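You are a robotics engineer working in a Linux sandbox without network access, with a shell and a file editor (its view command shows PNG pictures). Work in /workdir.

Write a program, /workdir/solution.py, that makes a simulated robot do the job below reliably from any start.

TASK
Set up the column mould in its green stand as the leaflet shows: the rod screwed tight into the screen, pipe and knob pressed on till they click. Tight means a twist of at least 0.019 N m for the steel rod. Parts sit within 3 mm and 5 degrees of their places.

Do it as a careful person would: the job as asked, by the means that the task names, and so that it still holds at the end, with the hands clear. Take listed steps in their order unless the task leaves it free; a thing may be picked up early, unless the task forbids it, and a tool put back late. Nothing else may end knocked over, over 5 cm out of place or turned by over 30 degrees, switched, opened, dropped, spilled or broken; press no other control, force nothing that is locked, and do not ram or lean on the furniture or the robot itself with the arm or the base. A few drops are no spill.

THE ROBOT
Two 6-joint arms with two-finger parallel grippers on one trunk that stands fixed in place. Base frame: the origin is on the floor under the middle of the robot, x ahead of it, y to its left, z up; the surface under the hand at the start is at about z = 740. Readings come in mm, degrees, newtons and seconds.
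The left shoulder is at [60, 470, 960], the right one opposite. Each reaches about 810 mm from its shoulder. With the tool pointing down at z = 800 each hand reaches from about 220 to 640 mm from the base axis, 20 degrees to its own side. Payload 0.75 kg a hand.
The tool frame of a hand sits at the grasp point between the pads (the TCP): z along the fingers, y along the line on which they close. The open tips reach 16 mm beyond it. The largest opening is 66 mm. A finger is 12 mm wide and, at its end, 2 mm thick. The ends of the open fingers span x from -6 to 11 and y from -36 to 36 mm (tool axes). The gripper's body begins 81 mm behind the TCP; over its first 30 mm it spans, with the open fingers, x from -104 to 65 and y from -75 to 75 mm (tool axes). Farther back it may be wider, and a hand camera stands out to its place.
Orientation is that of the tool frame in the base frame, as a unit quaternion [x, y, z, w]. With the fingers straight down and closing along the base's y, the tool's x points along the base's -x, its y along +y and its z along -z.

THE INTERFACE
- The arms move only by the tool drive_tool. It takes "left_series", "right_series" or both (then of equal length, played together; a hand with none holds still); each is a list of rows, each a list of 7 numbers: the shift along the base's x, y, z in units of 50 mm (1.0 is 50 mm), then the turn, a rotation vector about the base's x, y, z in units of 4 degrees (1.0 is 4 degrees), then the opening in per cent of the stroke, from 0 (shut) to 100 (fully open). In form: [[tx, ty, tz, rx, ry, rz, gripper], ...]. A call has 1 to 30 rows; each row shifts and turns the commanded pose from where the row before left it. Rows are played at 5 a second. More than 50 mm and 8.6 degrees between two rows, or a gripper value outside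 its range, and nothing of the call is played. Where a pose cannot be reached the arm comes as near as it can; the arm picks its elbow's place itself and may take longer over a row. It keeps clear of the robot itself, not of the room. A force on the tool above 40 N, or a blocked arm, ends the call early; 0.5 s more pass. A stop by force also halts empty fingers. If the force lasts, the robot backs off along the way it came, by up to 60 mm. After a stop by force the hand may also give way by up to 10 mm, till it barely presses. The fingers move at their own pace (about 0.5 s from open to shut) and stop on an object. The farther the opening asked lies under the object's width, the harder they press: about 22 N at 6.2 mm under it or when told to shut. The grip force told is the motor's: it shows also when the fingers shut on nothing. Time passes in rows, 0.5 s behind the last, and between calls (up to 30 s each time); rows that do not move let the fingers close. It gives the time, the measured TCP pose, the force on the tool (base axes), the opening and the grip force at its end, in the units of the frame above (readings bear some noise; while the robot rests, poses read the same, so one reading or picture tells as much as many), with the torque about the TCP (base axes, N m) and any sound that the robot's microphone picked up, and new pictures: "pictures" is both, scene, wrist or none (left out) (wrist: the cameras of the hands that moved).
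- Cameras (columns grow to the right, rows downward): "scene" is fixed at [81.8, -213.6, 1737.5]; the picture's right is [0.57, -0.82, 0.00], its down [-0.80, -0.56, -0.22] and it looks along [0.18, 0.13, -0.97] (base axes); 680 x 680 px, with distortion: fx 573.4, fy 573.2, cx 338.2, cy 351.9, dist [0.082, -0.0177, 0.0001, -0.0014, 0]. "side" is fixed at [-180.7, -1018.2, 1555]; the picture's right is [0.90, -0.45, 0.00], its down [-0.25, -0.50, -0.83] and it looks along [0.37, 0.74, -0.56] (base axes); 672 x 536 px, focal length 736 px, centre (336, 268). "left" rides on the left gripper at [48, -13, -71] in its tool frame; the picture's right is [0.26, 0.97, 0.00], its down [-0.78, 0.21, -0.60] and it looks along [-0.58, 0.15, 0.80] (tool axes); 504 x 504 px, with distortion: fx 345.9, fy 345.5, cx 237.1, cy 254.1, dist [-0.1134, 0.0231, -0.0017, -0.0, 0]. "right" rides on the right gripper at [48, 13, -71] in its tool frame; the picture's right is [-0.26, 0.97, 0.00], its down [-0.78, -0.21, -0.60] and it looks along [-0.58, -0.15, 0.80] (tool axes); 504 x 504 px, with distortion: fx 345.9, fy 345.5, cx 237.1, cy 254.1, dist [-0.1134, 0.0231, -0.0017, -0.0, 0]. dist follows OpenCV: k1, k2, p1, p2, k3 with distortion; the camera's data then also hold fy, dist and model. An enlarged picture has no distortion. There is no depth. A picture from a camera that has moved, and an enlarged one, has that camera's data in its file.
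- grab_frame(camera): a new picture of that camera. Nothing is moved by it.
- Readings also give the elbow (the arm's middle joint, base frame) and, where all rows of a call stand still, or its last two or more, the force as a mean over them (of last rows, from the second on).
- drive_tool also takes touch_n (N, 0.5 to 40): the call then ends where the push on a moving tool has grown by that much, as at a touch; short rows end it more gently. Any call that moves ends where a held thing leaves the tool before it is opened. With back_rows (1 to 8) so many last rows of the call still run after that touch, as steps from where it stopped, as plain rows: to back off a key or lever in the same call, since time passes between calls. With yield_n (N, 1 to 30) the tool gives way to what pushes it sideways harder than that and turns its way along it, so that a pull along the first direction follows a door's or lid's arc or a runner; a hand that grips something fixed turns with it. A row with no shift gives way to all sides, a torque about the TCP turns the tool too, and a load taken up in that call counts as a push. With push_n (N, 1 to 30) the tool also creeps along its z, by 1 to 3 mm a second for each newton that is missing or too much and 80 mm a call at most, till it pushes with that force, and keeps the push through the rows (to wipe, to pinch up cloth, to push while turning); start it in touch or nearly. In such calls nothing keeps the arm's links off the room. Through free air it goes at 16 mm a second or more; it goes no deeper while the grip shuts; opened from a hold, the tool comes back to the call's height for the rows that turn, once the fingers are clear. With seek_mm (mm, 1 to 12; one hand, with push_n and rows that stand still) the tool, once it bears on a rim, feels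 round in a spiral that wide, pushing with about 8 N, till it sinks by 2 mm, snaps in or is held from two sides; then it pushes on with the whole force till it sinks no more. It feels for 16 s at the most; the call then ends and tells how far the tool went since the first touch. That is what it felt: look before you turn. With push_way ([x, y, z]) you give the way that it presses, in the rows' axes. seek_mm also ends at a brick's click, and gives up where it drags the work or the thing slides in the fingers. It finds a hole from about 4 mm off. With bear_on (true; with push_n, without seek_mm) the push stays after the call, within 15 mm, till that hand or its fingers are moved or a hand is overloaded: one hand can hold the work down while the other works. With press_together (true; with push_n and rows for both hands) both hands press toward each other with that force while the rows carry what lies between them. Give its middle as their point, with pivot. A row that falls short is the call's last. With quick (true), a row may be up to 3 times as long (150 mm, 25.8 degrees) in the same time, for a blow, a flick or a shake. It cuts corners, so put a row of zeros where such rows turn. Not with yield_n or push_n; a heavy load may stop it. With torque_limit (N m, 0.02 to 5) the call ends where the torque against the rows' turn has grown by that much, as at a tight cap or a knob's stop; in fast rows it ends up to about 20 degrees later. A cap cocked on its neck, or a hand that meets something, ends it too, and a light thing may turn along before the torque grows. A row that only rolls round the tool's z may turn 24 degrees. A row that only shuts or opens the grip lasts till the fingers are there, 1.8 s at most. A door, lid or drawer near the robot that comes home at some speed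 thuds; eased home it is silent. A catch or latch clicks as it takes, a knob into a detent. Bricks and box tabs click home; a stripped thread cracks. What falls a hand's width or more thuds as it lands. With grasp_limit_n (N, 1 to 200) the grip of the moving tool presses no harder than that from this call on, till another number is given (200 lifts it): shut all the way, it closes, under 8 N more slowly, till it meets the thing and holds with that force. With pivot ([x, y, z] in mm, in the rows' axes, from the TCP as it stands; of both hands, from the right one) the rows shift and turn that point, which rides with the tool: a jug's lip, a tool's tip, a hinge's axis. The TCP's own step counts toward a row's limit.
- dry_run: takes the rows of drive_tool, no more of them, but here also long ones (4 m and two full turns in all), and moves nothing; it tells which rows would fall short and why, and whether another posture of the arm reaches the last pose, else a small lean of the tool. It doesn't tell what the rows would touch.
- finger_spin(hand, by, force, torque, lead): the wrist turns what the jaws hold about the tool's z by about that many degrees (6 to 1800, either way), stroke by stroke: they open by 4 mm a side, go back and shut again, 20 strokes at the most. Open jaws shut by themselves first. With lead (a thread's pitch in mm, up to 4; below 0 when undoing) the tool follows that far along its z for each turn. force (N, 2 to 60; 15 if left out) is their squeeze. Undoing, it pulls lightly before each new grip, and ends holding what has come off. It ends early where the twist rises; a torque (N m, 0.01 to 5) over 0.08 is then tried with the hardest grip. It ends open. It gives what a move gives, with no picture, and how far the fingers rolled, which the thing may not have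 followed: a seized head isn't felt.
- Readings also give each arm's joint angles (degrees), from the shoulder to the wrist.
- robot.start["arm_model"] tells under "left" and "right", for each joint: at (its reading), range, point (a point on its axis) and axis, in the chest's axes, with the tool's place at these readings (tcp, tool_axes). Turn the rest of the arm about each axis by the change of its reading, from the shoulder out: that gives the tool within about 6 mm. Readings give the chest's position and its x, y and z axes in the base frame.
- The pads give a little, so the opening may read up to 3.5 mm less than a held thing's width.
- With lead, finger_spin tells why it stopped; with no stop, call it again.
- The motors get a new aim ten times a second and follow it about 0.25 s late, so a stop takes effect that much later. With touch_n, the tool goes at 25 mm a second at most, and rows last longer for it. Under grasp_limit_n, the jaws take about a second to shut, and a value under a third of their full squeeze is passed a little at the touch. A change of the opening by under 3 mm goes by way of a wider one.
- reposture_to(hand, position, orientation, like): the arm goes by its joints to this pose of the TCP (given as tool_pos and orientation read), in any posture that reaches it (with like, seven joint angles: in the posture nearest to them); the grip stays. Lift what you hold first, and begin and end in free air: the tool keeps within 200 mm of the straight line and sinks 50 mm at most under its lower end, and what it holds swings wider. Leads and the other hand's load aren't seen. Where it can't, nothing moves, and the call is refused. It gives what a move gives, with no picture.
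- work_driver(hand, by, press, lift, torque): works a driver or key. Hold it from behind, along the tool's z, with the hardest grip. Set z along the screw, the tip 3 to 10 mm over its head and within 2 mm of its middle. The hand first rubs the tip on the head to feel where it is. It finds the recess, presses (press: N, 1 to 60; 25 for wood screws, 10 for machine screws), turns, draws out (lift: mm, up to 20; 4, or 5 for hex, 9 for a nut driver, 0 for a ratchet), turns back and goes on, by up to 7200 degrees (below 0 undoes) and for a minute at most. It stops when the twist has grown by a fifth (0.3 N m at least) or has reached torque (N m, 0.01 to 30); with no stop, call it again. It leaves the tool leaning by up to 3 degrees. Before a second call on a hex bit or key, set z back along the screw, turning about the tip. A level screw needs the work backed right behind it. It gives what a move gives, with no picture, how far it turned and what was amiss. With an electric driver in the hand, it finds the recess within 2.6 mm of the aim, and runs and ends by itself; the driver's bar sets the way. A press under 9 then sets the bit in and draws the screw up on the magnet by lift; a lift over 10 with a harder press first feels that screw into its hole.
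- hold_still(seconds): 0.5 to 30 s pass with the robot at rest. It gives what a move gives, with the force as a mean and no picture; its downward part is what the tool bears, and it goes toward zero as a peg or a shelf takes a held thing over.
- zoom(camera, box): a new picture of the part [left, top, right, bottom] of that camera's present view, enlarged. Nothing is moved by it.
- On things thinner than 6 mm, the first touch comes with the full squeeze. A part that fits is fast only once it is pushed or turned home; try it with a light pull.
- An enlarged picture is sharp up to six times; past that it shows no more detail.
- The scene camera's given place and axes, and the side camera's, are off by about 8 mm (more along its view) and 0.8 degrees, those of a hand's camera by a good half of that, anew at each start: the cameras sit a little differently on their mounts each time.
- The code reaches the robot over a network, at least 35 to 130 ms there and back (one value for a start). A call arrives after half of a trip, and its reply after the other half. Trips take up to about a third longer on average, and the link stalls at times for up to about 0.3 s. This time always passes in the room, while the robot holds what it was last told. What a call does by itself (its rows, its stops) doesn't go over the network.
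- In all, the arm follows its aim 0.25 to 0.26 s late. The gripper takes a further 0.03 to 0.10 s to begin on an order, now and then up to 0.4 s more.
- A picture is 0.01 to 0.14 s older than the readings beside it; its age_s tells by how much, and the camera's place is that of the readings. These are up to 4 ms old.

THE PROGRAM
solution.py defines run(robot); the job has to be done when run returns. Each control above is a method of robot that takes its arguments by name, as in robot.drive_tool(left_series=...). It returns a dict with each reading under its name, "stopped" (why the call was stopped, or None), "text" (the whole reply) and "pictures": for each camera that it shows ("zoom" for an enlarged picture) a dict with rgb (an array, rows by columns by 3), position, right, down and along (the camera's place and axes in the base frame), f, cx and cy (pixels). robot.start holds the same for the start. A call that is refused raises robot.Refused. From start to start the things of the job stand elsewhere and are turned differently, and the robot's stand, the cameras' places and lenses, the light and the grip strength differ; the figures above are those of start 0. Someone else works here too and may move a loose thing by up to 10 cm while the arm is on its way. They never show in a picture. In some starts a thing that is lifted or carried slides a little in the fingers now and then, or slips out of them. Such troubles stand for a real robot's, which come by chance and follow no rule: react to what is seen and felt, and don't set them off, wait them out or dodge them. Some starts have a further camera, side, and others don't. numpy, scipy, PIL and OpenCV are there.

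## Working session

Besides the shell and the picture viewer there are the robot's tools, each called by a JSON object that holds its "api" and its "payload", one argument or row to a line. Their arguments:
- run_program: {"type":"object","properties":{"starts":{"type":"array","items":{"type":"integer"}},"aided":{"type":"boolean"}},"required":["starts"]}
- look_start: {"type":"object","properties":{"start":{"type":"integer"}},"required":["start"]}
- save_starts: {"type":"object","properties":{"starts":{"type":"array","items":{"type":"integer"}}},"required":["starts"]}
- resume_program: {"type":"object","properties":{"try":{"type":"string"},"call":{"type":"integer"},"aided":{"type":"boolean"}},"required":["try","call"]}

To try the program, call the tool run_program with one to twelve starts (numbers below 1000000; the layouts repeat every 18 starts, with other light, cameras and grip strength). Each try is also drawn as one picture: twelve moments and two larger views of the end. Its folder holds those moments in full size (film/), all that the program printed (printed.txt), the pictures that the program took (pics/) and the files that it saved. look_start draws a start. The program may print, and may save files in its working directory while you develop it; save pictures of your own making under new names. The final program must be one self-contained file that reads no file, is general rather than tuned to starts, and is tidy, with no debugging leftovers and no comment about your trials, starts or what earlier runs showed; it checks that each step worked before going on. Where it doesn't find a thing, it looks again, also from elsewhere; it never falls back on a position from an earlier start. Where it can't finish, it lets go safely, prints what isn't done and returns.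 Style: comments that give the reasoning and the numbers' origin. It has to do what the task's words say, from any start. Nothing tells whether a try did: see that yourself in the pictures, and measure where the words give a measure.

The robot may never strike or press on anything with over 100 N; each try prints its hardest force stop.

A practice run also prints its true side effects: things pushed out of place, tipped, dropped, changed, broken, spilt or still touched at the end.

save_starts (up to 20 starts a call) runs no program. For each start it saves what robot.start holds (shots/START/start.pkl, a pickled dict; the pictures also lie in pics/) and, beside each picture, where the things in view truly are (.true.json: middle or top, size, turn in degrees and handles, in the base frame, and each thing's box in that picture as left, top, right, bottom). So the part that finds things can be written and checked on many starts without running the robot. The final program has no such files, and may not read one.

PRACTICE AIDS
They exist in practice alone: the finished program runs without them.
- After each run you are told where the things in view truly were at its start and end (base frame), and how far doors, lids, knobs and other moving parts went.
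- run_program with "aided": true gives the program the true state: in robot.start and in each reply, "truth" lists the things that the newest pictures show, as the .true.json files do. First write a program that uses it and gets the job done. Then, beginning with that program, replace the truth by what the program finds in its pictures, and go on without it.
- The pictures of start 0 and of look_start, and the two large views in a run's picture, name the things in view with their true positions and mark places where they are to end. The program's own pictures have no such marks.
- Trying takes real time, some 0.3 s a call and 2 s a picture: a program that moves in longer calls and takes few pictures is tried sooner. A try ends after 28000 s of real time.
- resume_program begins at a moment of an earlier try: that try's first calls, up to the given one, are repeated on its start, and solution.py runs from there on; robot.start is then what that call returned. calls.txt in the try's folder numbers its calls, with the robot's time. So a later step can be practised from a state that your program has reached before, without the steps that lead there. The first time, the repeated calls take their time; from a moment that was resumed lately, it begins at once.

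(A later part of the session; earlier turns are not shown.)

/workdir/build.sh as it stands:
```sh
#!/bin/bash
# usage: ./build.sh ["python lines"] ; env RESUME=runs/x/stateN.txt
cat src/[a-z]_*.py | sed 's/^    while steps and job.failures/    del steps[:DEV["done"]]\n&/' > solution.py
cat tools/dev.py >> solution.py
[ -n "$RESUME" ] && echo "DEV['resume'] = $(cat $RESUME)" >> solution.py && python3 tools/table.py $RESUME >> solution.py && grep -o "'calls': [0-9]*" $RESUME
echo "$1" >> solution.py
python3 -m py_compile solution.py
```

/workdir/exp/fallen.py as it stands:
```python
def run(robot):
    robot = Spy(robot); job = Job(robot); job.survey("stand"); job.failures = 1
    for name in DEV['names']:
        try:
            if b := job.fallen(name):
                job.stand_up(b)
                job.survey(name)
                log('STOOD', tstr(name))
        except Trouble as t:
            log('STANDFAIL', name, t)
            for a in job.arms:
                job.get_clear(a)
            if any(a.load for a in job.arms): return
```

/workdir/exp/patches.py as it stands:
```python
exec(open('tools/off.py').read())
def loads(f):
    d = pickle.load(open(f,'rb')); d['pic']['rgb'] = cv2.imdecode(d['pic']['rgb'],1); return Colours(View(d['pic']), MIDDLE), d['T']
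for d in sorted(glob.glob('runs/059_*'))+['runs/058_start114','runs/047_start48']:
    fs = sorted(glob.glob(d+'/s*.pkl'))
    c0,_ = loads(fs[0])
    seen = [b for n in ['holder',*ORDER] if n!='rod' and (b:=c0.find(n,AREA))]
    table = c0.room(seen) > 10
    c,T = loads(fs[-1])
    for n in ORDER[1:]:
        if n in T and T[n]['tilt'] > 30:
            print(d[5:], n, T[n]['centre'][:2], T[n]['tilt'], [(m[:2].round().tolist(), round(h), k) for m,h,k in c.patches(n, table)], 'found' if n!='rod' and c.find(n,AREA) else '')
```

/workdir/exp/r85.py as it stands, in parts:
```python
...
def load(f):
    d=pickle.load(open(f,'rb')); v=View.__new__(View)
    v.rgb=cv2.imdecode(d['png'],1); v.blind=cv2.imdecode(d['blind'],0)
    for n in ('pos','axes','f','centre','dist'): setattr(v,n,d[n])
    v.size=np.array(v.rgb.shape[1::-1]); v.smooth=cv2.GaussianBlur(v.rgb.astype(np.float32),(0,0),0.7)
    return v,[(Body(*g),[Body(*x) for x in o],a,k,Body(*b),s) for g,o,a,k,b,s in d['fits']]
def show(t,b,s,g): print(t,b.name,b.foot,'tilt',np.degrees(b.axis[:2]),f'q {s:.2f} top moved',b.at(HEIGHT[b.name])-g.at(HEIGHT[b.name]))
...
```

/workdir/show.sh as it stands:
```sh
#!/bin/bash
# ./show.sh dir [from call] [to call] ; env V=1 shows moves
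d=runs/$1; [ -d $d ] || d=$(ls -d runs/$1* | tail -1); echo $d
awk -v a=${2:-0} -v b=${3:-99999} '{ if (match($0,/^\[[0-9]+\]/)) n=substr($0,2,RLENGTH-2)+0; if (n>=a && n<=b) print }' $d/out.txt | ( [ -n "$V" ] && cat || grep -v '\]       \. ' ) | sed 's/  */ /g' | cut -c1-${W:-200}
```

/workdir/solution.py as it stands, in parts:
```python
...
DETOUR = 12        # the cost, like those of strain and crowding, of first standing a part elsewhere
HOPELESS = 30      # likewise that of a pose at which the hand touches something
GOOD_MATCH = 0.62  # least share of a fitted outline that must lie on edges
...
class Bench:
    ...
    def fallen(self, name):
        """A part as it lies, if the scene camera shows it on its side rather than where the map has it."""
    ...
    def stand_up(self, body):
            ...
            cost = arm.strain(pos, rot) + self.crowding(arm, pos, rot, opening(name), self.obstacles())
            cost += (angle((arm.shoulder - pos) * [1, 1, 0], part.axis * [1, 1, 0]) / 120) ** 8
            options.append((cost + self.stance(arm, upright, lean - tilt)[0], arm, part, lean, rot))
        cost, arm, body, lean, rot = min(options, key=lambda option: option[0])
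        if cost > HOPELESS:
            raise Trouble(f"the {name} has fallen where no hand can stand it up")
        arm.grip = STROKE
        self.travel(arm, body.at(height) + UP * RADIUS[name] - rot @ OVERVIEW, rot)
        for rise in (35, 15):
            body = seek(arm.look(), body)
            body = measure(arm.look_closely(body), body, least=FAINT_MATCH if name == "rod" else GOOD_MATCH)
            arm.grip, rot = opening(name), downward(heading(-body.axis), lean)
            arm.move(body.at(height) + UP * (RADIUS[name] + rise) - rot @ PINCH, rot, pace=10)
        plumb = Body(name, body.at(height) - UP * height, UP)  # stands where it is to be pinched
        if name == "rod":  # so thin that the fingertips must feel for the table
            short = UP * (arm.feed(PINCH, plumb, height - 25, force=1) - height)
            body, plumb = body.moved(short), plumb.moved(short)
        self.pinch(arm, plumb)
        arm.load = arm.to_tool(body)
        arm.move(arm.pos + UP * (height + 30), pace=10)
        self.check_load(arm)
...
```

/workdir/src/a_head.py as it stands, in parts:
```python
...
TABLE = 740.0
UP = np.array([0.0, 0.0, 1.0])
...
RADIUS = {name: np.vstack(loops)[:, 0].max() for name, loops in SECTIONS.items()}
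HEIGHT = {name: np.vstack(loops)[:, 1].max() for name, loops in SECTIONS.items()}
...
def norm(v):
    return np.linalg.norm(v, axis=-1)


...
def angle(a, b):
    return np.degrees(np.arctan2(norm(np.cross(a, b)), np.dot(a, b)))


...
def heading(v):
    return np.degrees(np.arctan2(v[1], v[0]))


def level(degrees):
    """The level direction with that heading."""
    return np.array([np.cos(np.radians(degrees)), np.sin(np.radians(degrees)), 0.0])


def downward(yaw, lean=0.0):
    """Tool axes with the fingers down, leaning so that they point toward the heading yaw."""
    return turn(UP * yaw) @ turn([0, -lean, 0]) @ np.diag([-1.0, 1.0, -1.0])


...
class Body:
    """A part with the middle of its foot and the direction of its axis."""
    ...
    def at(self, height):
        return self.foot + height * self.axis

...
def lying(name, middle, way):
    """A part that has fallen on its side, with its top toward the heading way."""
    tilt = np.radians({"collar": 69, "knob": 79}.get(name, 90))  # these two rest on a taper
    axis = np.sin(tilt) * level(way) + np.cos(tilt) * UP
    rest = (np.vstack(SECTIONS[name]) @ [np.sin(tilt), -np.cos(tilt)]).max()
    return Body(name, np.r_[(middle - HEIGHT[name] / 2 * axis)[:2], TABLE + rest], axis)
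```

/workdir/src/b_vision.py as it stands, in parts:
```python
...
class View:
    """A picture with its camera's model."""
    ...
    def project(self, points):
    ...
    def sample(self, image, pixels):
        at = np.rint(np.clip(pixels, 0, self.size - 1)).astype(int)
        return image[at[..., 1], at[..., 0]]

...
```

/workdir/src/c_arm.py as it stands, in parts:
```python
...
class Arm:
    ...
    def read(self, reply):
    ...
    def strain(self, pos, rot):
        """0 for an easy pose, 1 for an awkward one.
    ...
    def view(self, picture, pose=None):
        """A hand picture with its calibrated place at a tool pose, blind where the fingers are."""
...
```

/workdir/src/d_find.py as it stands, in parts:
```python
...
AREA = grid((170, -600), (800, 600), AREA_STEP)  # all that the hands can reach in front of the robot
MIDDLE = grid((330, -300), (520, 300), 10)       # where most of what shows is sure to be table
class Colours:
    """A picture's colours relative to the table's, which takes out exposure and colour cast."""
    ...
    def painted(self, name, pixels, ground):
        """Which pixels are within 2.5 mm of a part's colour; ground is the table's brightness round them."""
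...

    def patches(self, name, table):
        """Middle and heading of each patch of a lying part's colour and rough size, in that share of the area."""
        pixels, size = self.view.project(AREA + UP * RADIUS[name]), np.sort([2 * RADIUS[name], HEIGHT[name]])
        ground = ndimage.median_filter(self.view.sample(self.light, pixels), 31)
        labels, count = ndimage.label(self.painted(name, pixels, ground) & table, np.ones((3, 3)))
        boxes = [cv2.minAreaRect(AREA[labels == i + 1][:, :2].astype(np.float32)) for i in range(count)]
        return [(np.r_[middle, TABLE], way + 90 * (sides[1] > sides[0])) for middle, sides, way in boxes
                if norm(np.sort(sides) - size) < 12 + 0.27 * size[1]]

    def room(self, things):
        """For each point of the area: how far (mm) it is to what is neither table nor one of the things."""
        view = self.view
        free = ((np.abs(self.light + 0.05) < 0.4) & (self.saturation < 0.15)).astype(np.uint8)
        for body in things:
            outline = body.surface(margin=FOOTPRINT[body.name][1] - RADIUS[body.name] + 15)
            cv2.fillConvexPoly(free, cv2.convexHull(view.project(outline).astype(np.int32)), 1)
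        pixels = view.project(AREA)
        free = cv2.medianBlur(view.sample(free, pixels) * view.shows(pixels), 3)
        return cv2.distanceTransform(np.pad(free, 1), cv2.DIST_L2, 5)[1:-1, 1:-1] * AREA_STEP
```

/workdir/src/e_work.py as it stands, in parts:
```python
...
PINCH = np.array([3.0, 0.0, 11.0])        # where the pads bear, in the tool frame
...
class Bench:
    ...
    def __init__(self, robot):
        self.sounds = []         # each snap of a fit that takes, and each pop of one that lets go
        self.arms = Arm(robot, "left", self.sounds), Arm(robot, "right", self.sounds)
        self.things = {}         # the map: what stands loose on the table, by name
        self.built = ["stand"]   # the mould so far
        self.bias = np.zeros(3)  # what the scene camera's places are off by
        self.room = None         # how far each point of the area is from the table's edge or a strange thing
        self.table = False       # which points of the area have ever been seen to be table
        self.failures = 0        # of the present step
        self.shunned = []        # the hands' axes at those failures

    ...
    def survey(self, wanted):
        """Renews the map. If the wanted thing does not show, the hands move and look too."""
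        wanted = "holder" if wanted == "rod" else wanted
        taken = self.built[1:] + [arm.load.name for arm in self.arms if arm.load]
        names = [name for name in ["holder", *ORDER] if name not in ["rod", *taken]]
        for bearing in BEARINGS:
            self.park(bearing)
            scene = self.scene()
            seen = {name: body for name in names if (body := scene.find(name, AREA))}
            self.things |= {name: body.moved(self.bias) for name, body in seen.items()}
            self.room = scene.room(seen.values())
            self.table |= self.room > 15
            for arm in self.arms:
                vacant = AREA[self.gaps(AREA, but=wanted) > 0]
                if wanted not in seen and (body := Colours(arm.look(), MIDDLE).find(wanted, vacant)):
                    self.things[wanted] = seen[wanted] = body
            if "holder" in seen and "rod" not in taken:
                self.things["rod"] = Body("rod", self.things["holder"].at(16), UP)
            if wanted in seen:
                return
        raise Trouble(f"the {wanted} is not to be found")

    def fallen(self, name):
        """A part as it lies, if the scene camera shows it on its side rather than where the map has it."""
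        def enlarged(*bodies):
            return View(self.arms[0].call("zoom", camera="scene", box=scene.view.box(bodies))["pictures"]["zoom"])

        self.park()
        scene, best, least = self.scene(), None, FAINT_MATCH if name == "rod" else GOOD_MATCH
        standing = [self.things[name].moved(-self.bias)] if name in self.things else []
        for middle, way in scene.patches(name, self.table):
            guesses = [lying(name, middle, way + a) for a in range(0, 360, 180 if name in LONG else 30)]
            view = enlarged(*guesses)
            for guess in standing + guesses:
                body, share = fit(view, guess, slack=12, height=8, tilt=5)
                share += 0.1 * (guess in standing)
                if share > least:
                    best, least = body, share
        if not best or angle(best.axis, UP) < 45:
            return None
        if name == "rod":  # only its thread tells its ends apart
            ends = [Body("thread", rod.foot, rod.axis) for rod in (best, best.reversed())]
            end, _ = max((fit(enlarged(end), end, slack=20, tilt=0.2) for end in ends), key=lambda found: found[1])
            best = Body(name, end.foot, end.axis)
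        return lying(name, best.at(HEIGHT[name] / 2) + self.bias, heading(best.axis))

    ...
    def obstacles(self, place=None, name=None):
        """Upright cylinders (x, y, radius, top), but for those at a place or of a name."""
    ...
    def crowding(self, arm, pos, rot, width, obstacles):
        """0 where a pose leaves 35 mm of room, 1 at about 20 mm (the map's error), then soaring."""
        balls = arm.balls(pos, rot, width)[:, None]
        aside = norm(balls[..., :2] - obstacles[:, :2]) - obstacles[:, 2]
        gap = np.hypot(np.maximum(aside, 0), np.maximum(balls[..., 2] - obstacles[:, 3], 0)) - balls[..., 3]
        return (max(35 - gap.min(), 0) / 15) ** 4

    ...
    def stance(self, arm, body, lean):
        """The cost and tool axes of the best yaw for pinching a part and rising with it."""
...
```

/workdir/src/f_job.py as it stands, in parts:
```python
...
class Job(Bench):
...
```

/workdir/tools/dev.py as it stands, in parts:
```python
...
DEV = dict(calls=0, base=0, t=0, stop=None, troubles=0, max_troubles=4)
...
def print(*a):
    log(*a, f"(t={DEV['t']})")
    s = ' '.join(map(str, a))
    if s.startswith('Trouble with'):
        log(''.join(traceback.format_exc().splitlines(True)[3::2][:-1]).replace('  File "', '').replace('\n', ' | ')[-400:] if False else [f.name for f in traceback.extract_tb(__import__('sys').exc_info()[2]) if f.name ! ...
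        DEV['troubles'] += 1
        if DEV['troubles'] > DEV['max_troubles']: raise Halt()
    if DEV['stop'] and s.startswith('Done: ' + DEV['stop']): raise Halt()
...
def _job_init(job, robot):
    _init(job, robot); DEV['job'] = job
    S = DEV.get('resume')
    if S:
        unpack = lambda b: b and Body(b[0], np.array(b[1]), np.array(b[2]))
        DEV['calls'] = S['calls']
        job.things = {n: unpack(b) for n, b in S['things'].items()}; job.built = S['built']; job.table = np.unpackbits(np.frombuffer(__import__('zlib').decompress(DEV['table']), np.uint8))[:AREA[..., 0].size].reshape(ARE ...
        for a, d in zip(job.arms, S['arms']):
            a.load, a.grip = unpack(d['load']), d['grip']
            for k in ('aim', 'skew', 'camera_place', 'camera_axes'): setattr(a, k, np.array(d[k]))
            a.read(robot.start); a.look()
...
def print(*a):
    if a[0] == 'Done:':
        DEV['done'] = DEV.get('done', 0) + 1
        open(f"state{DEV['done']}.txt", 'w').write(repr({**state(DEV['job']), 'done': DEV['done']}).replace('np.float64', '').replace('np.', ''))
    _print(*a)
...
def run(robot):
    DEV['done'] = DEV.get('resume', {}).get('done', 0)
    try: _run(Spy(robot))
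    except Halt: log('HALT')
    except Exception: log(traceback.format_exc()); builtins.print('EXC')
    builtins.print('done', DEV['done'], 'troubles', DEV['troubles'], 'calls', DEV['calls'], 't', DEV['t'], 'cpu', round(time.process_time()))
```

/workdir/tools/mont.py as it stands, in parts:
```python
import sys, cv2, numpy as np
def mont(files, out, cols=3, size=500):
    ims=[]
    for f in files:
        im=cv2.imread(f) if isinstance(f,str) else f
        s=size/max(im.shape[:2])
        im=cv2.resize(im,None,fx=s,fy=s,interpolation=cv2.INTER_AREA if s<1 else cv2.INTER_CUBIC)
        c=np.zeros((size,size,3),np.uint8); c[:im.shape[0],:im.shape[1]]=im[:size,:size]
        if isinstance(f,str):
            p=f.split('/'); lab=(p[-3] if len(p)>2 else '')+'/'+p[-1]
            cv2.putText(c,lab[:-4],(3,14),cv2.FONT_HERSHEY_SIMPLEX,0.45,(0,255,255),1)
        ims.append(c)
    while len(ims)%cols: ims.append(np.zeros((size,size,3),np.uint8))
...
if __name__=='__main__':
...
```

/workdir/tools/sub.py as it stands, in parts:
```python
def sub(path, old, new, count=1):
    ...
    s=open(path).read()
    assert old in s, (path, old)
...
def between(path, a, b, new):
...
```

View /workdir/tmp/a.png

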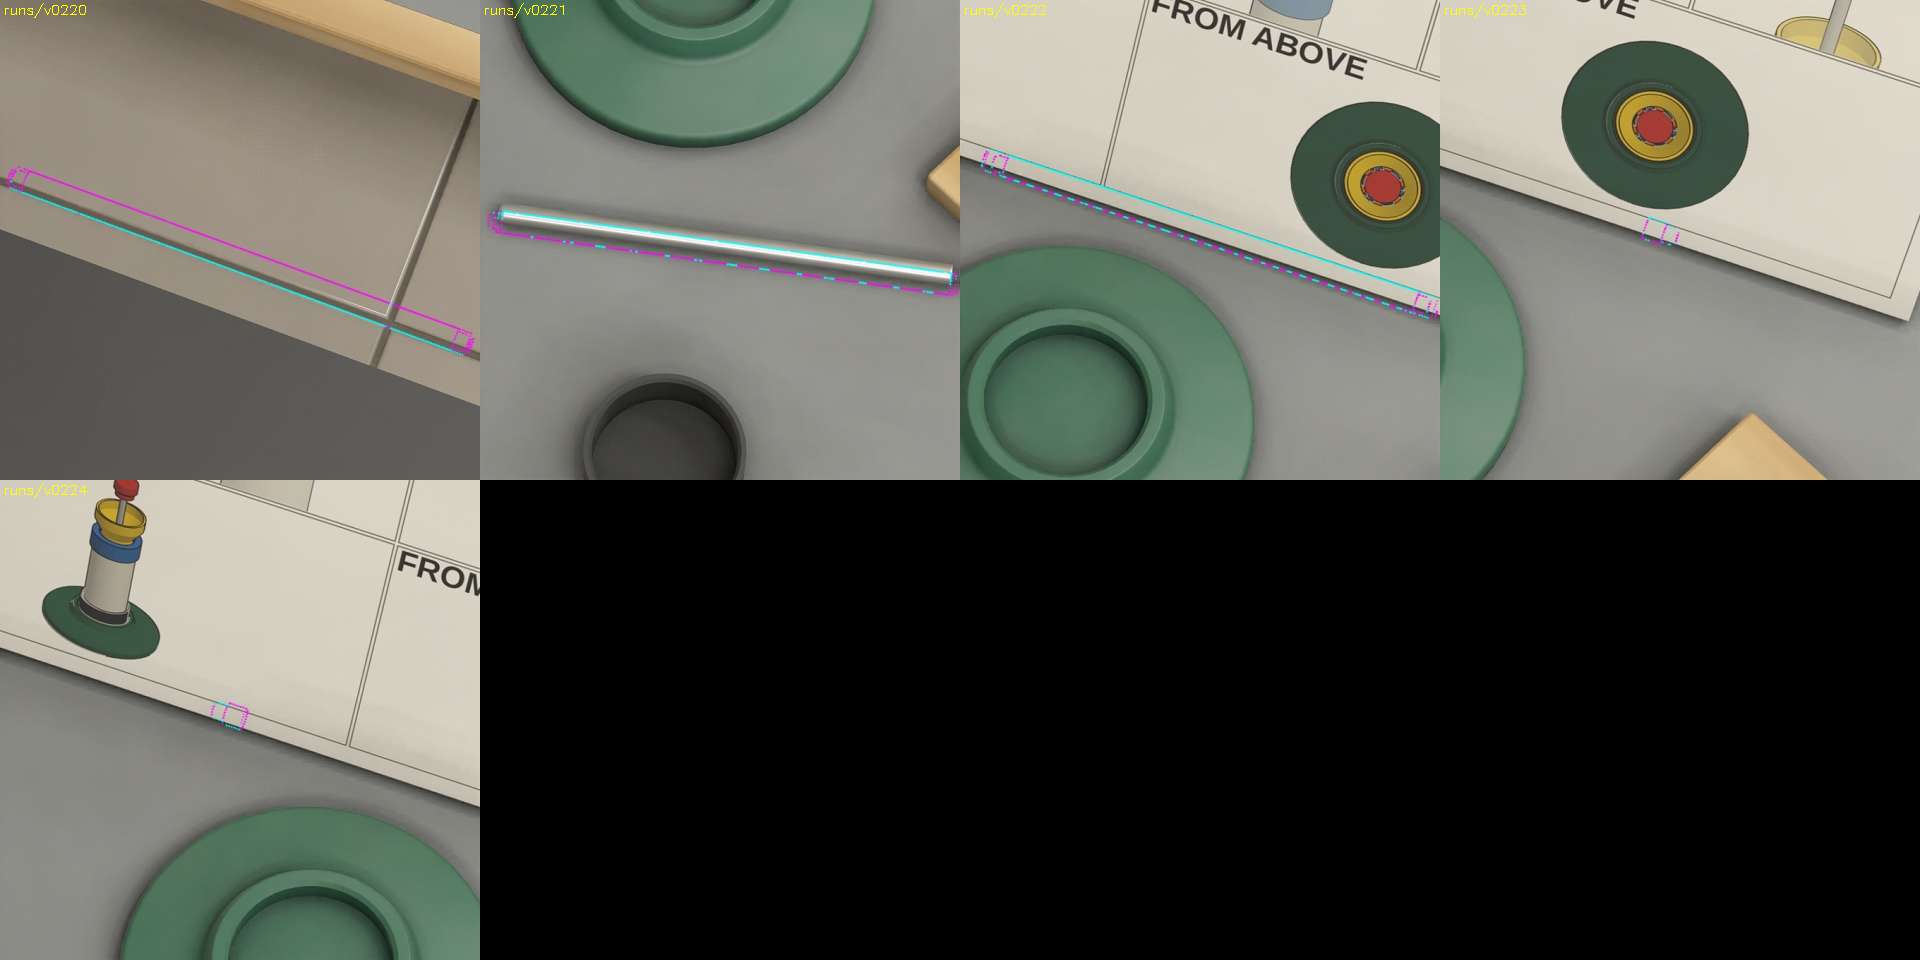

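```bash
cd /workdir && python3 - <<'E'
exec(open('tools/sub.py').read())
between('d','    def patches(self','    def room(self','''    def patches(self, name, before):
        """Middle and heading of each patch of a lying part's colour and rough size that was not there before."""
        pixels, size = self.view.project(AREA + UP * RADIUS[name]), np.sort([2 * RADIUS[name], HEIGHT[name]])
        changed = cv2.dilate(np.abs(self.light - before.light), np.ones((int(20 * self.scale),) * 2)) > 0.2
        ground = ndimage.median_filter(self.view.sample(self.light, pixels), 31)
        mask = self.painted(name, pixels, ground) & self.view.sample(changed, pixels)
        labels, count = ndimage.label(mask, np.ones((3, 3)))
        boxes = [cv2.minAreaRect(AREA[labels == i + 1][:, :2].astype(np.float32)) for i in range(count)]
        return [(np.r_[middle, TABLE], way + 90 * (sides[1] > sides[0])) for middle, sides, way in boxes
                if norm(np.sort(sides) - size) < 15 + 0.27 * size[1]]

''')
sub('e','''            self.table |= self.room > 15
''','''            if not bearing and not (self.failures and self.before):
                self.before = scene
''')
sub('e','''        self.table = False       # which points of the area have ever been seen to be table
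''','''        self.before = None       # the scene camera's last picture before the present failures
''')
sub('e','scene.patches(name, self.table)','scene.patches(name, self.before)')
sub('dev',"job.table = np.unpackbits(np.frombuffer(__import__('zlib').decompress(DEV['table']), np.uint8))[:AREA[..., 0].size].reshape(AREA.shape[:2]) > 0;","job.before = Colours(View({**DEV['before'], 'rgb': cv2.imdecode(np.frombuffer(__import__('base64').b64decode(DEV['before']['rgb']), np.uint8), 1)}), MIDDLE);")
E
cat > tools/table.py <<'E'
import sys, os, pickle, glob, cv2, base64, numpy as np
d = pickle.load(open(sorted(glob.glob(os.path.dirname(sys.argv[1])+'/s0*.pkl'))[0],'rb'))['pic']
p = {k: np.array(d[k]).tolist() for k in ('position','right','down','along','f','fy','cx','cy','dist') if k in d}
p['rgb'] = base64.b64encode(cv2.imencode('.jpg', cv2.imdecode(d['rgb'],1), [1, 92])[1].tobytes()).decode()
print("DEV['before'] =", p)
E
sed -i 's/job.survey("stand"); job.failures = 1/job.failures = 1; job.survey("stand")/' exp/fallen.py
sed -i 's/c.patches(n, table)/c.patches(n, c0)/; s/round(h), k) for m,h,k/round(h)) for m,h/; s/ and T\[n\]\[.tilt.\] > 30//' exp/patches.py; python3 exp/patches.py | grep -vE " 0 \[(\([^()]*\))?\] found"
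RESUME=runs/059_start6/state1.txt ./build.sh "DEV['names']=['rod']
$(cat exp/fallen.py)"
```

```text
059_start0 cup [435.0, 98.0] 0 [([349.0, -146.0], 135), ([362.0, -96.0], 143), ([398.0, -590.0], 180)] found
059_start0 screen [408.0, -365.0] 0 [([418.0, -368.0], 90), ([421.0, -282.0], 76)] found
059_start0 rod [380.0, -114.0] 90 [([391.0, -117.0], 142)] 
059_start0 pipe [233.0, 56.0] 90 [([244.0, 52.0], 144)] 
059_start0 collar [245.0, 251.0] 69 [([255.0, 248.0], 162)] found
059_start0 knob [372.0, -363.0] 79 [([388.0, -368.0], 45)] found
059_start1 cup [284.0, 86.0] 0 [([328.0, -98.0], 90), ([338.0, -69.0], 153)] found
059_start1 screen [426.0, 98.0] 130 [([428.0, -152.0], 90), ([444.0, 114.0], 135), ([454.0, -119.0], 108)] found
059_start1 rod [371.0, -47.0] 96 [([391.0, -40.0], 118)] 
059_start1 pipe [435.0, 279.0] 90 [([447.0, 286.0], 146)] 
059_start1 guide [298.0, -108.0] 180 [] found
059_start1 collar [193.0, 66.0] 180 [([225.0, 70.0], 90)] 
059_start2 cup [648.0, 33.0] 0 [([395.0, -65.0], 180), ([398.0, -98.0], 27), ([461.0, 328.0], 22)] found
059_start2 rod [412.0, -113.0] 90 [([412.0, -118.0], 134)] 
059_start2 pipe [384.0, 42.0] 90 [] 
059_start2 collar [465.0, 299.0] 69 [([462.0, 300.0], 90)] found
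059_start3 cup [328.0, 37.0] 9 [([398.0, -238.0], 90), ([419.0, -221.0], 135), ([415.0, -132.0], 45), ([545.0, -124.0], 169), ([578.0, -178.0], 81)] 
059_start3 screen [413.0, -126.0] 0 [([410.0, -127.0], 45), ([573.0, -158.0], 82)] found
059_start3 rod [395.0, -75.0] 90 [([385.0, -74.0], 153)] 
059_start3 pipe [427.0, 180.0] 90 [([418.0, 182.0], 90)] 
059_start3 collar [293.0, 97.0] 69 [([286.0, 94.0], 135)] found
059_start4 cup [380.0, 80.0] 0 [([391.0, -51.0], 21), ([435.0, 32.0], 90), ([462.0, 196.0], 124), ([518.0, -94.0], 169)] found
059_start4 screen [339.0, -139.0] 0 [([318.0, -140.0], 90), ([539.0, -144.0], 45)] found
059_start4 rod [477.0, -12.0] 90 [([454.0, -17.0], 115)] 
059_start4 collar [597.0, 132.0] 69 [([572.0, 128.0], 90)] found
059_start5 cup [331.0, -54.0] 0 [([345.0, -155.0], 90), ([400.0, 6.0], 106)] found
059_start5 screen [409.0, -278.0] 0 [([422.0, -272.0], 90), ([460.0, -175.0], 90), ([475.0, 165.0], 180)] found
059_start5 rod [393.0, -42.0] 95 [([411.0, -38.0], 111)] 
059_start5 pipe [313.0, 94.0] 90 [([331.0, 93.0], 175)] 
059_start6 cup [404.0, -111.0] 0 [([428.0, -282.0], 90), ([428.0, 203.0], 112), ([569.0, -571.0], 111)] found
059_start6 screen [350.0, -262.0] 0 [([352.0, -272.0], 90), ([591.0, -229.0], 171)] found
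059_start6 rod [495.0, -105.0] 90 [([500.0, -113.0], 103)] 
059_start6 pipe [459.0, 227.0] 90 [([368.0, -546.0], 37), ([460.0, 217.0], 115), ([518.0, -557.0], 129)] 
059_start6 collar [398.0, 30.0] 69 [([400.0, 17.0], 45)] found
059_start7 cup [324.0, -31.0] 90 [([324.0, -36.0], 135), ([408.0, -68.0], 18), ([409.0, -221.0], 8), ([651.0, -36.0], 169)] 
059_start7 rod [265.0, 25.0] 90 [([275.0, 9.0], 176)] 
059_start7 pipe [524.0, 283.0] 90 [([245.0, 13.0], 176), ([534.0, 270.0], 112)] 
059_start7 knob [641.0, -41.0] 79 [([655.0, -58.0], 180)] found
058_start114 cup [399.0, -86.0] 0 [([206.0, -329.0], 45), ([243.0, -400.0], 129), ([485.0, 252.0], 101), ([580.0, -175.0], 153)] 
058_start114 screen [394.0, -85.0] 0 [([403.0, -84.0], 72), ([520.0, -219.0], 68), ([580.0, -220.0], 180)] 
058_start114 rod [394.0, -85.0] 0 [([246.0, -515.0], 87), ([302.0, -527.0], 96)] 
058_start114 pipe [514.0, 264.0] 90 [([371.0, -411.0], 85), ([516.0, 266.0], 101)] 
058_start114 guide [411.0, -350.0] 0 [([435.0, -358.0], 56)] 
047_start48 cup [312.0, -50.0] 0 [([607.0, 56.0], 63)] 
047_start48 screen [311.0, -52.0] 0 [([495.0, -200.0], 180), ([569.0, 65.0], 56)] 
047_start48 rod [311.0, -52.0] 0 [] 
047_start48 pipe [521.0, 144.0] 90 [([505.0, 140.0], 118)] 
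047_start48 collar [583.0, 83.0] 0 [([568.0, 80.0], 90)] 
'calls': 215
```

{"api": "resume_program", "payload": {
  "try": "059_start6",
  "call": 215,
  "aided": true
}}

```text
start 6: the program ran to its end; ended at 301 s after 7 calls; force stops 0; side effects: none; picture: runs/063_start6/film.png
truly, at the start (base frame, mm): iron stand middle [594.0, -55.0, 752.0], turned -89.0 degrees; end cup middle [405.0, -169.0, 753.0], turned -85.0 degrees; flower screen middle [361.0, -268.0, 751.0], turned 102.0 degrees; rod guide middle [411.0, -350.0, 750.0], turned 75.0 degrees; pouring collar middle [458.0, 69.0, 760.0], turned 126.0 degrees; steel rod middle [562.0, -225.0, 843.0], turned -116.0 degrees; mould pipe middle [527.0, 183.0, 795.0], turned -100.0 degrees; pull knob middle [596.0, -375.0, 751.0], turned -19.0 degrees; rod holder middle [562.0, -225.0, 764.0], turned -116.0 degrees
truly, at the end (base frame, mm): iron stand middle [594.0, -55.0, 752.0], turned -89.0 degrees; end cup middle [404.0, -111.0, 753.0], turned -88.0 degrees; flower screen middle [350.0, -262.0, 751.0], turned 102.0 degrees; rod guide middle [424.0, -274.0, 750.0], turned 74.0 degrees; pouring collar middle [398.0, 30.0, 765.0], turned 110.0 degrees; steel rod middle [495.0, -105.0, 744.0], turned -168.0 degrees; mould pipe middle [459.0, 227.0, 766.0], turned -155.0 degrees; pull knob middle [582.0, -340.0, 751.0], turned -7.0 degrees; rod holder middle [562.0, -225.0, 764.0], turned -116.0 degrees
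```

```bash
cd /workdir && cat > brief.sh <<'E'
#!/bin/bash
W=${W:-140} ./show.sh "$@" | awk '{k=$1 $2 $3; if (k==p && $2=="fit") {match($0,/ q [0-9.]+/); q=substr($0,RSTART+3,RLENGTH-3)+0; if (q>bq) {bq=q; b=$0}; next}; if (b!="") print b; b=""; p=k; if ($2=="fit") {match($0,/ q [0-9.]+/); bq=substr($0,RSTART+3,RLENGTH-3)+0; b=$0} else print} END{print b}'
E
chmod +x brief.sh; ./brief.sh 063;  python3 tools/mont.py tmp/a.png 4 480 runs/063_start6/v*.jpg
```

```text
runs/063_start6
[218] survey stand bias [4.5 0.9] {'holder': [11, -8], 'stand': [6, -8], 'cup': [11, -10], 'screen': [12, -10], 'guide': [10, -8], 'collar':
[220] fit rod [ 516.2 -200.5 742.1] tilt [-12.2 56. ] q 0.58 n 346 moved [-2.5 -2.5 -1.9] | rod [495.0, -105.0] z740.0 t90 y-168.0
[221] fit thread [ 521.1 -199.3 745.7] tilt [-12.2 56. ] q 0.45 n 44 moved [4.9 1.2 3.6] | 
[222] fit thread [478.1 -27.4 742.7] tilt [ 12.2 -56. ] q 0.36 n 45 moved [-0.7 2.1 0.6] | 
[222] FALLEN rod (array([ 506.9, -112.9, 744. ]), 102) rod [495.0, -105.0] z740.0 t90 y-168.0
[222] STANDFAIL rod the rod has fallen where no hand can stand it up
```

View /workdir/tmp/a.png

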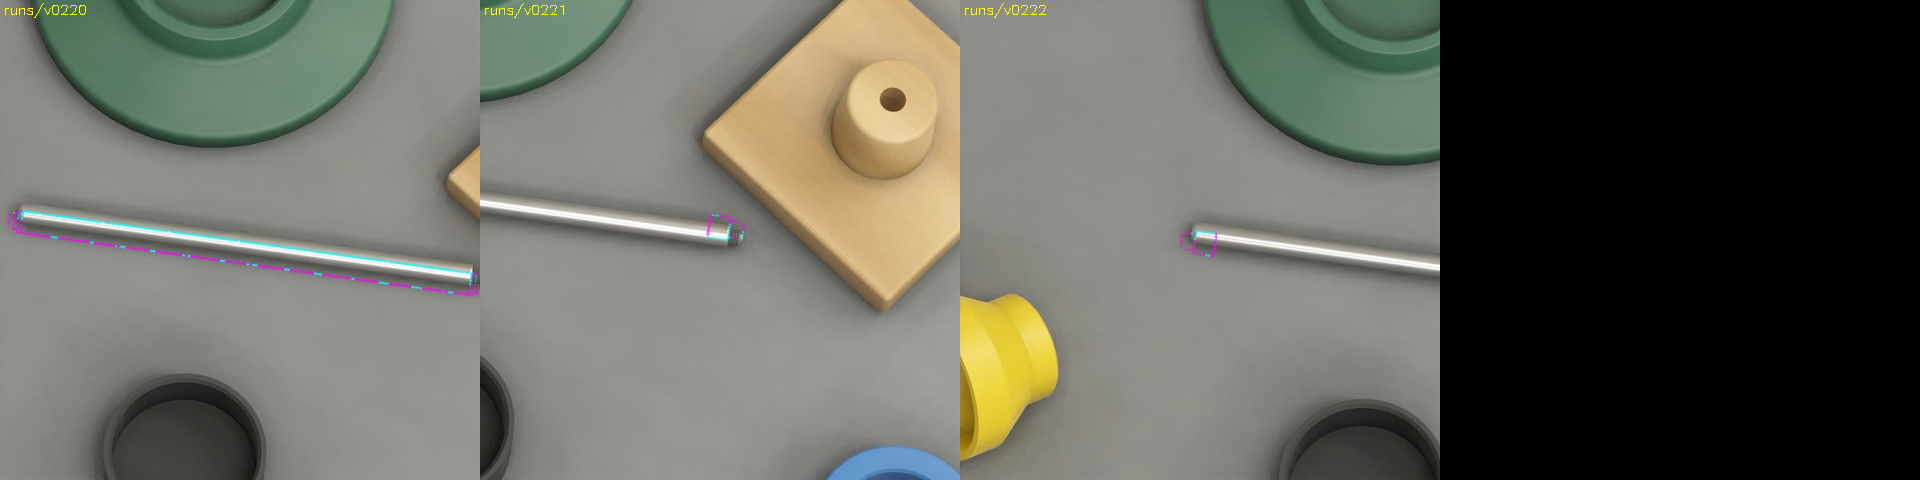

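```bash
cd /workdir && cat > exp/rodcost.py <<'E'
exec(open('tools/off.py').read())
import sys
class R:
    start = pickle.load(open(sorted(glob.glob('shots/*/start.pkl'))[0],'rb'))
job = Job(R); print(job.arms[0].shoulder)
for d in sorted(glob.glob('runs/059_*')):
    T = pickle.load(open(sorted(glob.glob(d+'/s0*.pkl'))[-1],'rb'))['T']
    job.things = {n: Body(n, np.array([*T[n]['centre'][:2], TABLE]), UP) for n in ['holder','stand','guide','knob']}
    mid = np.array(T['rod']['centre']); way = T['rod']['yaw']+90
    if level(way) @ (mid - job.things['holder'].foot) < 0: way += 180
    part = lying('rod', mid, way); up = Body('rod', job.things['holder'].at(16), UP)
    print(d, mid, way, up.foot)
    for arm in job.arms:
        row=[]
        for lean in (45,35,25,15):
            rot = downward(heading(-part.axis), lean); pos = part.at(120) - rot @ PINCH
            row.append([round(x) for x in (arm.strain(pos, rot), job.crowding(arm, pos, rot, 24, job.obstacles()), angle((arm.shoulder - pos) * [1, 1, 0], part.axis * [1, 1, 0]), job.stance(arm, up, lean-90)[0])])
        print('   ', arm.side, row)
E
python3 exp/rodcost.py
```

```text
[ 60.1 470.  960.1]
runs/059_start0 [ 380. -114.  744.] 143.0 [ 398. -279.  756.]
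    left [[4, 68, 26, 413], [1, 68, 26, 422], [1, 68, 26, 436], [18, 68, 25, 457]]
    right [[0, 68, 90, 1], [0, 68, 89, 2], [0, 68, 89, 3], [0, 68, 89, 4]]
runs/059_start1 [371. -47. 752.] 117.0 [ 400. -168.  756.]
    left [[37, 0, 4, 249], [5, 0, 4, 262], [0, 0, 4, 279], [0, 0, 4, 303]]
    right [[148, 0, 120, 2], [117, 0, 120, 3], [18, 0, 120, 4], [1, 0, 120, 5]]
runs/059_start2 [ 412. -113.  765.] 135.0 [ 498. -250.  756.]
    left [[6, 68, 15, 448], [1, 68, 15, 457], [1, 68, 15, 471], [51, 68, 15, 490]]
    right [[1, 68, 95, 3], [0, 68, 95, 3], [0, 68, 94, 4], [0, 68, 94, 5]]Traceback (most recent call last):
  File "/workdir/exp/rodcost.py", line 8, in <module>
    job.things = {n: Body(n, np.array([*T[n]['centre'][:2], TABLE]), UP) for n in ['holder','stand','guide','knob']}
                                        ~^^^
KeyError: 'holder'
```

```bash
cd /workdir && sed -i "s|    T = pickle.load(open(sorted(glob.glob(d+'/s0\*.pkl'))\[-1\],'rb'))\['T'\]|    T = {}\n    for f in sorted(glob.glob(d+'/s0*.pkl')): T \|= pickle.load(open(f,'rb'))['T']\n    T['holder'] = {'centre': eval(open(d+'/state1.txt').read())['things']['holder'][1]}|; s|job.crowding(arm, pos, rot|job.crowding(arm, pos + 19*UP, rot|" exp/rodcost.py && python3 exp/rodcost.py
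```

```text
[ 60.1 470.  960.1]
runs/059_start0 [ 380. -114.  744.] 143.0 [ 399.56 -277.89  756.  ]
    left [[4, 29, 26, 412], [1, 29, 26, 421], [1, 29, 26, 436], [18, 29, 25, 456]]
    right [[0, 29, 90, 1], [0, 29, 89, 2], [0, 29, 89, 3], [0, 29, 89, 4]]
runs/059_start1 [371. -47. 752.] 117.0 [ 402.27 -160.81  756.  ]
    left [[37, 0, 4, 241], [5, 0, 4, 253], [0, 0, 4, 271], [0, 0, 4, 295]]
    right [[148, 0, 120, 2], [117, 0, 120, 3], [18, 0, 120, 4], [1, 0, 120, 5]]
runs/059_start2 [ 412. -113.  765.] 135.0 [ 503.18 -246.05  756.  ]
    left [[6, 45, 15, 447], [1, 43, 15, 456], [1, 42, 15, 469], [51, 41, 15, 489]]
    right [[1, 45, 95, 3], [0, 43, 95, 3], [0, 42, 94, 4], [0, 41, 94, 5]]
runs/059_start3 [395. -75. 744.] 153.0 [ 540.95 -169.1   756.  ]
    left [[3, 16, 33, 376], [0, 15, 33, 386], [1, 15, 33, 401], [2, 14, 33, 422]]
    right [[0, 16, 81, 4], [0, 15, 81, 5], [0, 15, 80, 6], [0, 14, 80, 8]]
runs/059_start4 [477. -12. 744.] 114.0 [ 562.86 -143.22  756.  ]
    left [[14, 16, 18, 365], [1, 15, 18, 375], [0, 15, 18, 390], [1, 14, 18, 411]]
    right [[234, 16, 117, 15], [205, 15, 117, 10], [178, 15, 117, 9], [153, 14, 116, 13]]
runs/059_start5 [393. -42. 751.] 120.0 [ 439.95 -178.67  756.  ]
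    left [[34, 15, 3, 297], [4, 15, 3, 308], [0, 14, 3, 324], [1, 14, 3, 347]]
    right [[154, 15, 116, 2], [124, 15, 116, 3], [49, 14, 115, 4], [2, 14, 115, 5]]
runs/059_start6 [ 495. -105.  744.] 102.0 [ 563.9  -226.34  756.  ]
    left [[2, 2, 26, 476], [29, 2, 26, 485], [115, 2, 26, 498], [141, 2, 26, 517]]
    right [[193, 2, 121, 4], [162, 2, 121, 5], [133, 2, 121, 5], [105, 2, 121, 7]]
runs/059_start7 [265.  25. 744.] 176.0 [ 426.77 -100.67  756.  ]
    left [[0, 181, 65, 177], [0, 181, 65, 191], [0, 181, 65, 210], [0, 176, 65, 235]]
    right [[0, 181, 75, 3], [0, 181, 75, 4], [0, 181, 75, 4], [0, 176, 75, 6]]
```

```bash
cd /workdir && python3 - <<'E'
exec(open('tools/sub.py').read())
sub('e','HOPELESS = 30      # likewise that of a pose at which the hand touches something','HOPELESS = 100     # likewise that of a pose out of reach, or with more than the fingertips in something')
sub('e','        for rise in (35, 15):','        for _ in range(2):')
sub('e','(RADIUS[name] + rise)','(RADIUS[name] + 25)')
E
cat > res.sh <<'E'
#!/bin/bash
# one program for all of the 059 states: picks its state by the holder's place
cat src/[a-z]_*.py tools/dev.py > solution.py
echo "ALL = []" >> solution.py
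for d in runs/059_*; do echo "DEV['resume'] = $(cat $d/state1.txt)"; python3 tools/table.py $d/state1.txt; echo "ALL.append((DEV['resume'], DEV['before']))"; done >> solution.py
echo "DEV['names']=$1" >> solution.py
sed 's/^def run(robot):/&\n    DEV["resume"], DEV["before"] = min(ALL, key=lambda s: norm(np.array(s[1]["position"]) - robot.grab_frame(camera="scene")["pictures"]["scene"]["position"]) if 0 else norm(np.array(s[1]["position"]) - P))/; s/^def run(robot):/&\n    P = robot.grab_frame(camera="scene")["pictures"]["scene"]["position"]/' exp/fallen.py >> solution.py
python3 -m py_compile solution.py; ls -la solution.py
E
chmod +x res.sh; ./res.sh "['pipe','collar','knob','cup','rod']"; tail -18 solution.py | cut -c1-150
```

```text
-rw-r--r-- 1 agent agent 855226 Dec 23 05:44 solution.py
DEV['before'] = {'position': [161.7, 110.6, 1743.2], 'right': [-0.599, -0.8007, 0.0], 'down': [-0.7563, 0.5658, -0.3284], 'along': [0.263, -0.1967, -0
ALL.append((DEV['resume'], DEV['before']))
DEV['names']=['pipe','collar','knob','cup','rod']
def run(robot):
    P = robot.grab_frame(camera="scene")["pictures"]["scene"]["position"]
    DEV["resume"], DEV["before"] = min(ALL, key=lambda s: norm(np.array(s[1]["position"]) - robot.grab_frame(camera="scene")["pictures"]["scene"]["pos
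    robot = Spy(robot); job = Job(robot); job.failures = 1; job.survey("stand")
    for name in DEV['names']:
        try:
            if b := job.fallen(name):
                job.stand_up(b)
                job.survey(name)
                log('STOOD', tstr(name))
        except Trouble as t:
            log('STANDFAIL', name, t)
            for a in job.arms:
                job.get_clear(a)
            if any(a.load for a in job.arms): return
```

{"api": "resume_program", "payload": {
  "try": "059_start3",
  "call": 219,
  "aided": true
}}

```text
start 3: the program ran to its end; ended at 638 s after 136 calls; force stops 0; side effects: col rod is still touched; picture: runs/064_start3/film.png
truly, at the start (base frame, mm): iron stand middle [419.0, 3.0, 752.0], turned -86.0 degrees; end cup middle [277.0, 58.0, 753.0], turned -159.0 degrees; flower screen middle [443.0, -141.0, 751.0], turned -19.0 degrees; rod guide middle [392.0, -310.0, 750.0], turned 89.0 degrees; pouring collar middle [303.0, 180.0, 760.0], turned -100.0 degrees; steel rod middle [539.0, -170.0, 843.0], turned -100.0 degrees; mould pipe middle [436.0, 149.0, 795.0], turned -25.0 degrees; pull knob middle [258.0, -81.0, 751.0], turned 78.0 degrees; rod holder middle [539.0, -170.0, 764.0], turned -100.0 degrees
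truly, at the end (base frame, mm): iron stand middle [419.0, 3.0, 752.0], turned -86.0 degrees; end cup middle [328.0, 37.0, 757.0], turned -160.0 degrees; flower screen middle [413.0, -126.0, 751.0], turned -9.0 degrees; rod guide middle [400.0, -242.0, 750.0], turned 89.0 degrees; pouring collar middle [378.0, 434.0, 760.0], turned -107.0 degrees; steel rod middle [554.0, -284.0, 896.0], turned 4.0 degrees; mould pipe middle [319.0, 319.0, 795.0], turned 46.0 degrees; pull knob middle [310.0, -64.0, 751.0], turned 84.0 degrees; rod holder middle [538.0, -171.0, 764.0], turned -100.0 degrees; column mould leaflet middle [744.0, 50.0, 873.0], turned -92.0 degrees
```

```bash
cd /workdir; ./brief.sh 064 | grep -vE " q 0\.[0-3]"
```

```text
runs/064_start3
[222] survey stand bias [ -3.8 -14. ] {'holder': [526, -181], 'stand': [-11, -13], 'cup': [-13, -12], 'screen': [-10, -15], 'guide': [-9, -1
[224] fit pipe [415.8 127.6 764.3] tilt [ 1.3 57.3] q 1.00 n 332 moved [-1.7 0.1 -1.7] | pipe [427.0, 180.0] z732.0 t90 y-2.0
[224] FALLEN pipe (array([413.2, 168.5, 766. ]), 89) pipe [427.0, 180.0] z732.0 t90 y-2.0
[228] fit pipe [414.8 130. 755.7] tilt [ 3.6 57.1] q 0.99 n 157 moved [ 2.8 16.5 -10.3] | pipe [427.0, 180.0] z732.0 t90 y-2.0
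[229] fit pipe [414.2 130.6 755. ] tilt [ 3.6 57.1] q 1.00 n 276 moved [-0.6 0.5 -0.6] | pipe [427.0, 180.0] z732.0 t90 y-2.0
[231] fit pipe [416. 128.4 757.7] tilt [ 3.9 57.1] q 1.00 n 189 moved [ 1.8 -2.2 2.8] | pipe [427.0, 180.0] z732.0 t90 y-2.0
[232] fit pipe [414.9 129.1 757.5] tilt [ 3.8 57.1] q 1.00 n 269 moved [-1.1 0.7 -0.3] | pipe [427.0, 180.0] z732.0 t90 y-2.0
[244] feed pipe to 95: 95.2 n 11 miss [-0.2 0.8] push -0.4 | pipe [427.0, 180.0] z732.0 t90 y-2.0
[245] grip left 0 -> 51.0
[247] fit pipe [417.3 126.8 879.5] tilt [ 3.8 57.1] q 0.97 n 210 moved [ 0.9 -1.9 -2.4] | pipe [426.0, 181.0] z854.0 t89 y-3.0
[247] load pipe pinch [-0.6 -0. -0.8] h 97.1 axis [51.6 -0.1] w 50.9
[251] fit pipe [314.7 317.9 766.5] tilt [ 0.5 -0.3] q 0.99 n 214 moved [-0.3 0. 0.1] | pipe [318.0, 319.0] z773.0 t1 y46.0
[251] load pipe pinch [-0.7 -0. -0.8] h 97.0 axis [51.5 -0. ] w 50.9
[260] feed pipe to -30: -6.6 n 7 miss [-1. 0.6] push 8.8 | pipe [318.0, 318.0] z740.0 t1 y46.0
[261] grip left 66 -> 65.6
[266] survey pipe bias [ -3.8 -14. ] {'holder': [526, -181], 'stand': [-10, -12], 'cup': [-13, -12], 'screen': [-10, -15], 'guide': [-9, -11
[266] STOOD pipe [319.0, 319.0] z740.0 t0 y46.0
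[268] fit collar [286.2 119. 746.9] tilt [-17.8 -50.5] q 1.00 n 219 moved [ -4.8 7.5 -11.4] | collar [293.0, 97.0] z721.0 t69 y-29.0
[268] FALLEN collar (array([276.2, 87.6, 765.4]), -109) collar [293.0, 97.0] z721.0 t69 y-29.0
[274] fit collar [296.1 101.7 751.5] tilt [-20.2 -48.9] q 1.00 n 163 moved [13.7 -3.3 -6.8] | collar [293.0, 97.0] z721.0 t69 y-29.0
[275] fit collar [296.2 101.9 750.8] tilt [-20.2 -48.9] q 1.00 n 245 moved [ 0.1 0.2 -0.6] | collar [293.0, 97.0] z721.0 t69 y-29.0
[277] fit collar [295.2 103.2 754.2] tilt [-20.7 -48.7] q 0.99 n 179 moved [-1.1 1.3 3.4] | collar [293.0, 97.0] z721.0 t69 y-29.0
[278] fit collar [295.1 102.9 754. ] tilt [-20.7 -48.6] q 1.00 n 228 moved [-0.1 -0.3 -0.3] | collar [293.0, 97.0] z721.0 t69 y-29.0
[293] feed collar to 32: 32.4 n 14 miss [ 0.8 -1.5] push -1.5 | collar [290.0, 97.0] z723.0 t70 y-26.0
[295] grip left 0 -> 55.7
[297] fit collar [295.1 107.6 811.1] tilt [-20.7 -48.5] q 0.98 n 167 moved [-0. 2. 0.7] | collar [291.0, 100.0] z781.0 t69 y-25.0
[297] load collar pinch [ 1.7 -0.2 1.6] h 32.5 axis [42.4 -0.3] w 55.7
[302] fit collar [375.7 435.7 769.9] tilt [ 0.3 -0.1] q 0.98 n 168 moved [-0.1 -0. -0.1] | collar [378.0, 434.0] z776.0 t0 y-107.0
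[302] load collar pinch [ 1.7 -0.2 1.6] h 32.6 axis [42.2 -0.3] w 55.7
[311] feed collar to -30: -6.2 n 7 miss [-0.7 0.2] push 4.6 | collar [377.0, 434.0] z740.0 t0 y-107.0
[312] grip left 66 -> 66.0
[317] survey collar bias [ -3.8 -14. ] {'holder': [526, -181], 'stand': [-10, -12], 'cup': [-13, -12], 'screen': [-10, -15], 'guide': [-9, -
[317] STOOD collar [378.0, 434.0] z740.0 t0 y-107.0
[319] fit knob [304.1 -50.3 735.9] tilt [ 1.4 -0.6] q 0.99 n 95 moved [-3.4 2.2 -4.1] | knob [314.0, -52.0] z740.0 t0 y77.0
[319] FALLEN knob None knob [314.0, -52.0] z740.0 t0 y77.0
[326] fit cup [ 537.2 -151.5 766.8] tilt [ 9.9 56.2] q 0.53 n 133 moved [ -4.9 -14.8 -2.5] | cup [328.0, 37.0] z738.0 t9 y-160.0
[327] fit cup [ 549.1 -174.1 771.1] tilt [56.3 -9.9] q 0.49 n 175 moved [-15.9 1.3 1.8] | cup [328.0, 37.0] z738.0 t9 y-160.0
[327] FALLEN cup None cup [328.0, 37.0] z738.0 t9 y-160.0
[329] fit rod [ 464. -111.9 741.5] tilt [-51.2 25.8] q 0.88 n 359 moved [ 1.2 0.7 -2.5] | rod [395.0, -75.0] z738.0 t90 y-117.0
[330] fit thread [ 460.4 -108.2 747.2] tilt [-51.2 25.8] q 0.59 n 41 moved [-3.5 3.7 5.8] | 
[331] fit thread [307.2 -33. 738.7] tilt [ 51.2 -25.8] q 0.49 n 48 moved [-0.5 0.3 -0.5] | 
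[331] FALLEN rod (array([378.5, -82.9, 744. ]), 153) rod [395.0, -75.0] z738.0 t90 y-117.0
[337] fit rod [ 466.1 -102.6 747.3] tilt [-51. 25.8] q 0.70 n 77 moved [ 9.5 19.6 3.3] | rod [395.0, -75.0] z738.0 t90 y-117.0
[338] fit rod [ 464.6 -102.4 747.8] tilt [-51.1 25.8] q 0.51 n 235 moved [-1.5 0.2 0.5] | rod [395.0, -75.0] z738.0 t90 y-117.0
[340] fit rod [ 468.8 -107. 734.9] tilt [-51.1 25.7] q 0.90 n 128 moved [ 4.2 -4.6 -12.9] | rod [395.0, -75.0] z738.0 t90 y-117.0
[341] fit rod [ 468. -108.1 739.1] tilt [-51. 25.4] q 0.91 n 229 moved [-0.8 -1.1 4.1] | rod [395.0, -75.0] z738.0 t90 y-117.0
[347] feed rod to 95: 142.2 n 5 miss [ 0. -0.2] push 6.0 | rod [395.0, -75.0] z738.0 t90 y-117.0
[348] grip right 0 -> 6.5
[350] fit rod [ 480.8 -101.1 898.9] tilt [-52.1 23.6] q 0.89 n 114 moved [ 8. 0.7 -10.8] | rod [399.0, -69.0] z881.0 t88 y-117.0
[350] load rod pinch [-3.9 0.8 -6.4] h 126.0 axis [58.6 -1.6] w 7.1
[350] viewpoint [ 27.7 -94.6 -1.4] yaw -257 doubt 16.42
[354] fit rod [ 553.3 -280.8 808.9] tilt [-1.9 3.3] q 0.96 n 75 moved [ 0.7 -5. -0.8] | rod [554.0, -284.0] z809.0 t8 y4.0
[354] load rod pinch [-1.6 -0.9 -2.2] h 127.3 axis [54.6 -2.3] w 7.1
[354] fit holder [ 554.9 -191.4 738.8] tilt [-0. 0.] q 0.56 n 18 moved [ 7.3 -10. -1.2] | holder [538.0, -171.0] z740.0 t0 y-100.0
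[354] STANDFAIL rod the holder is not seen near its place
```

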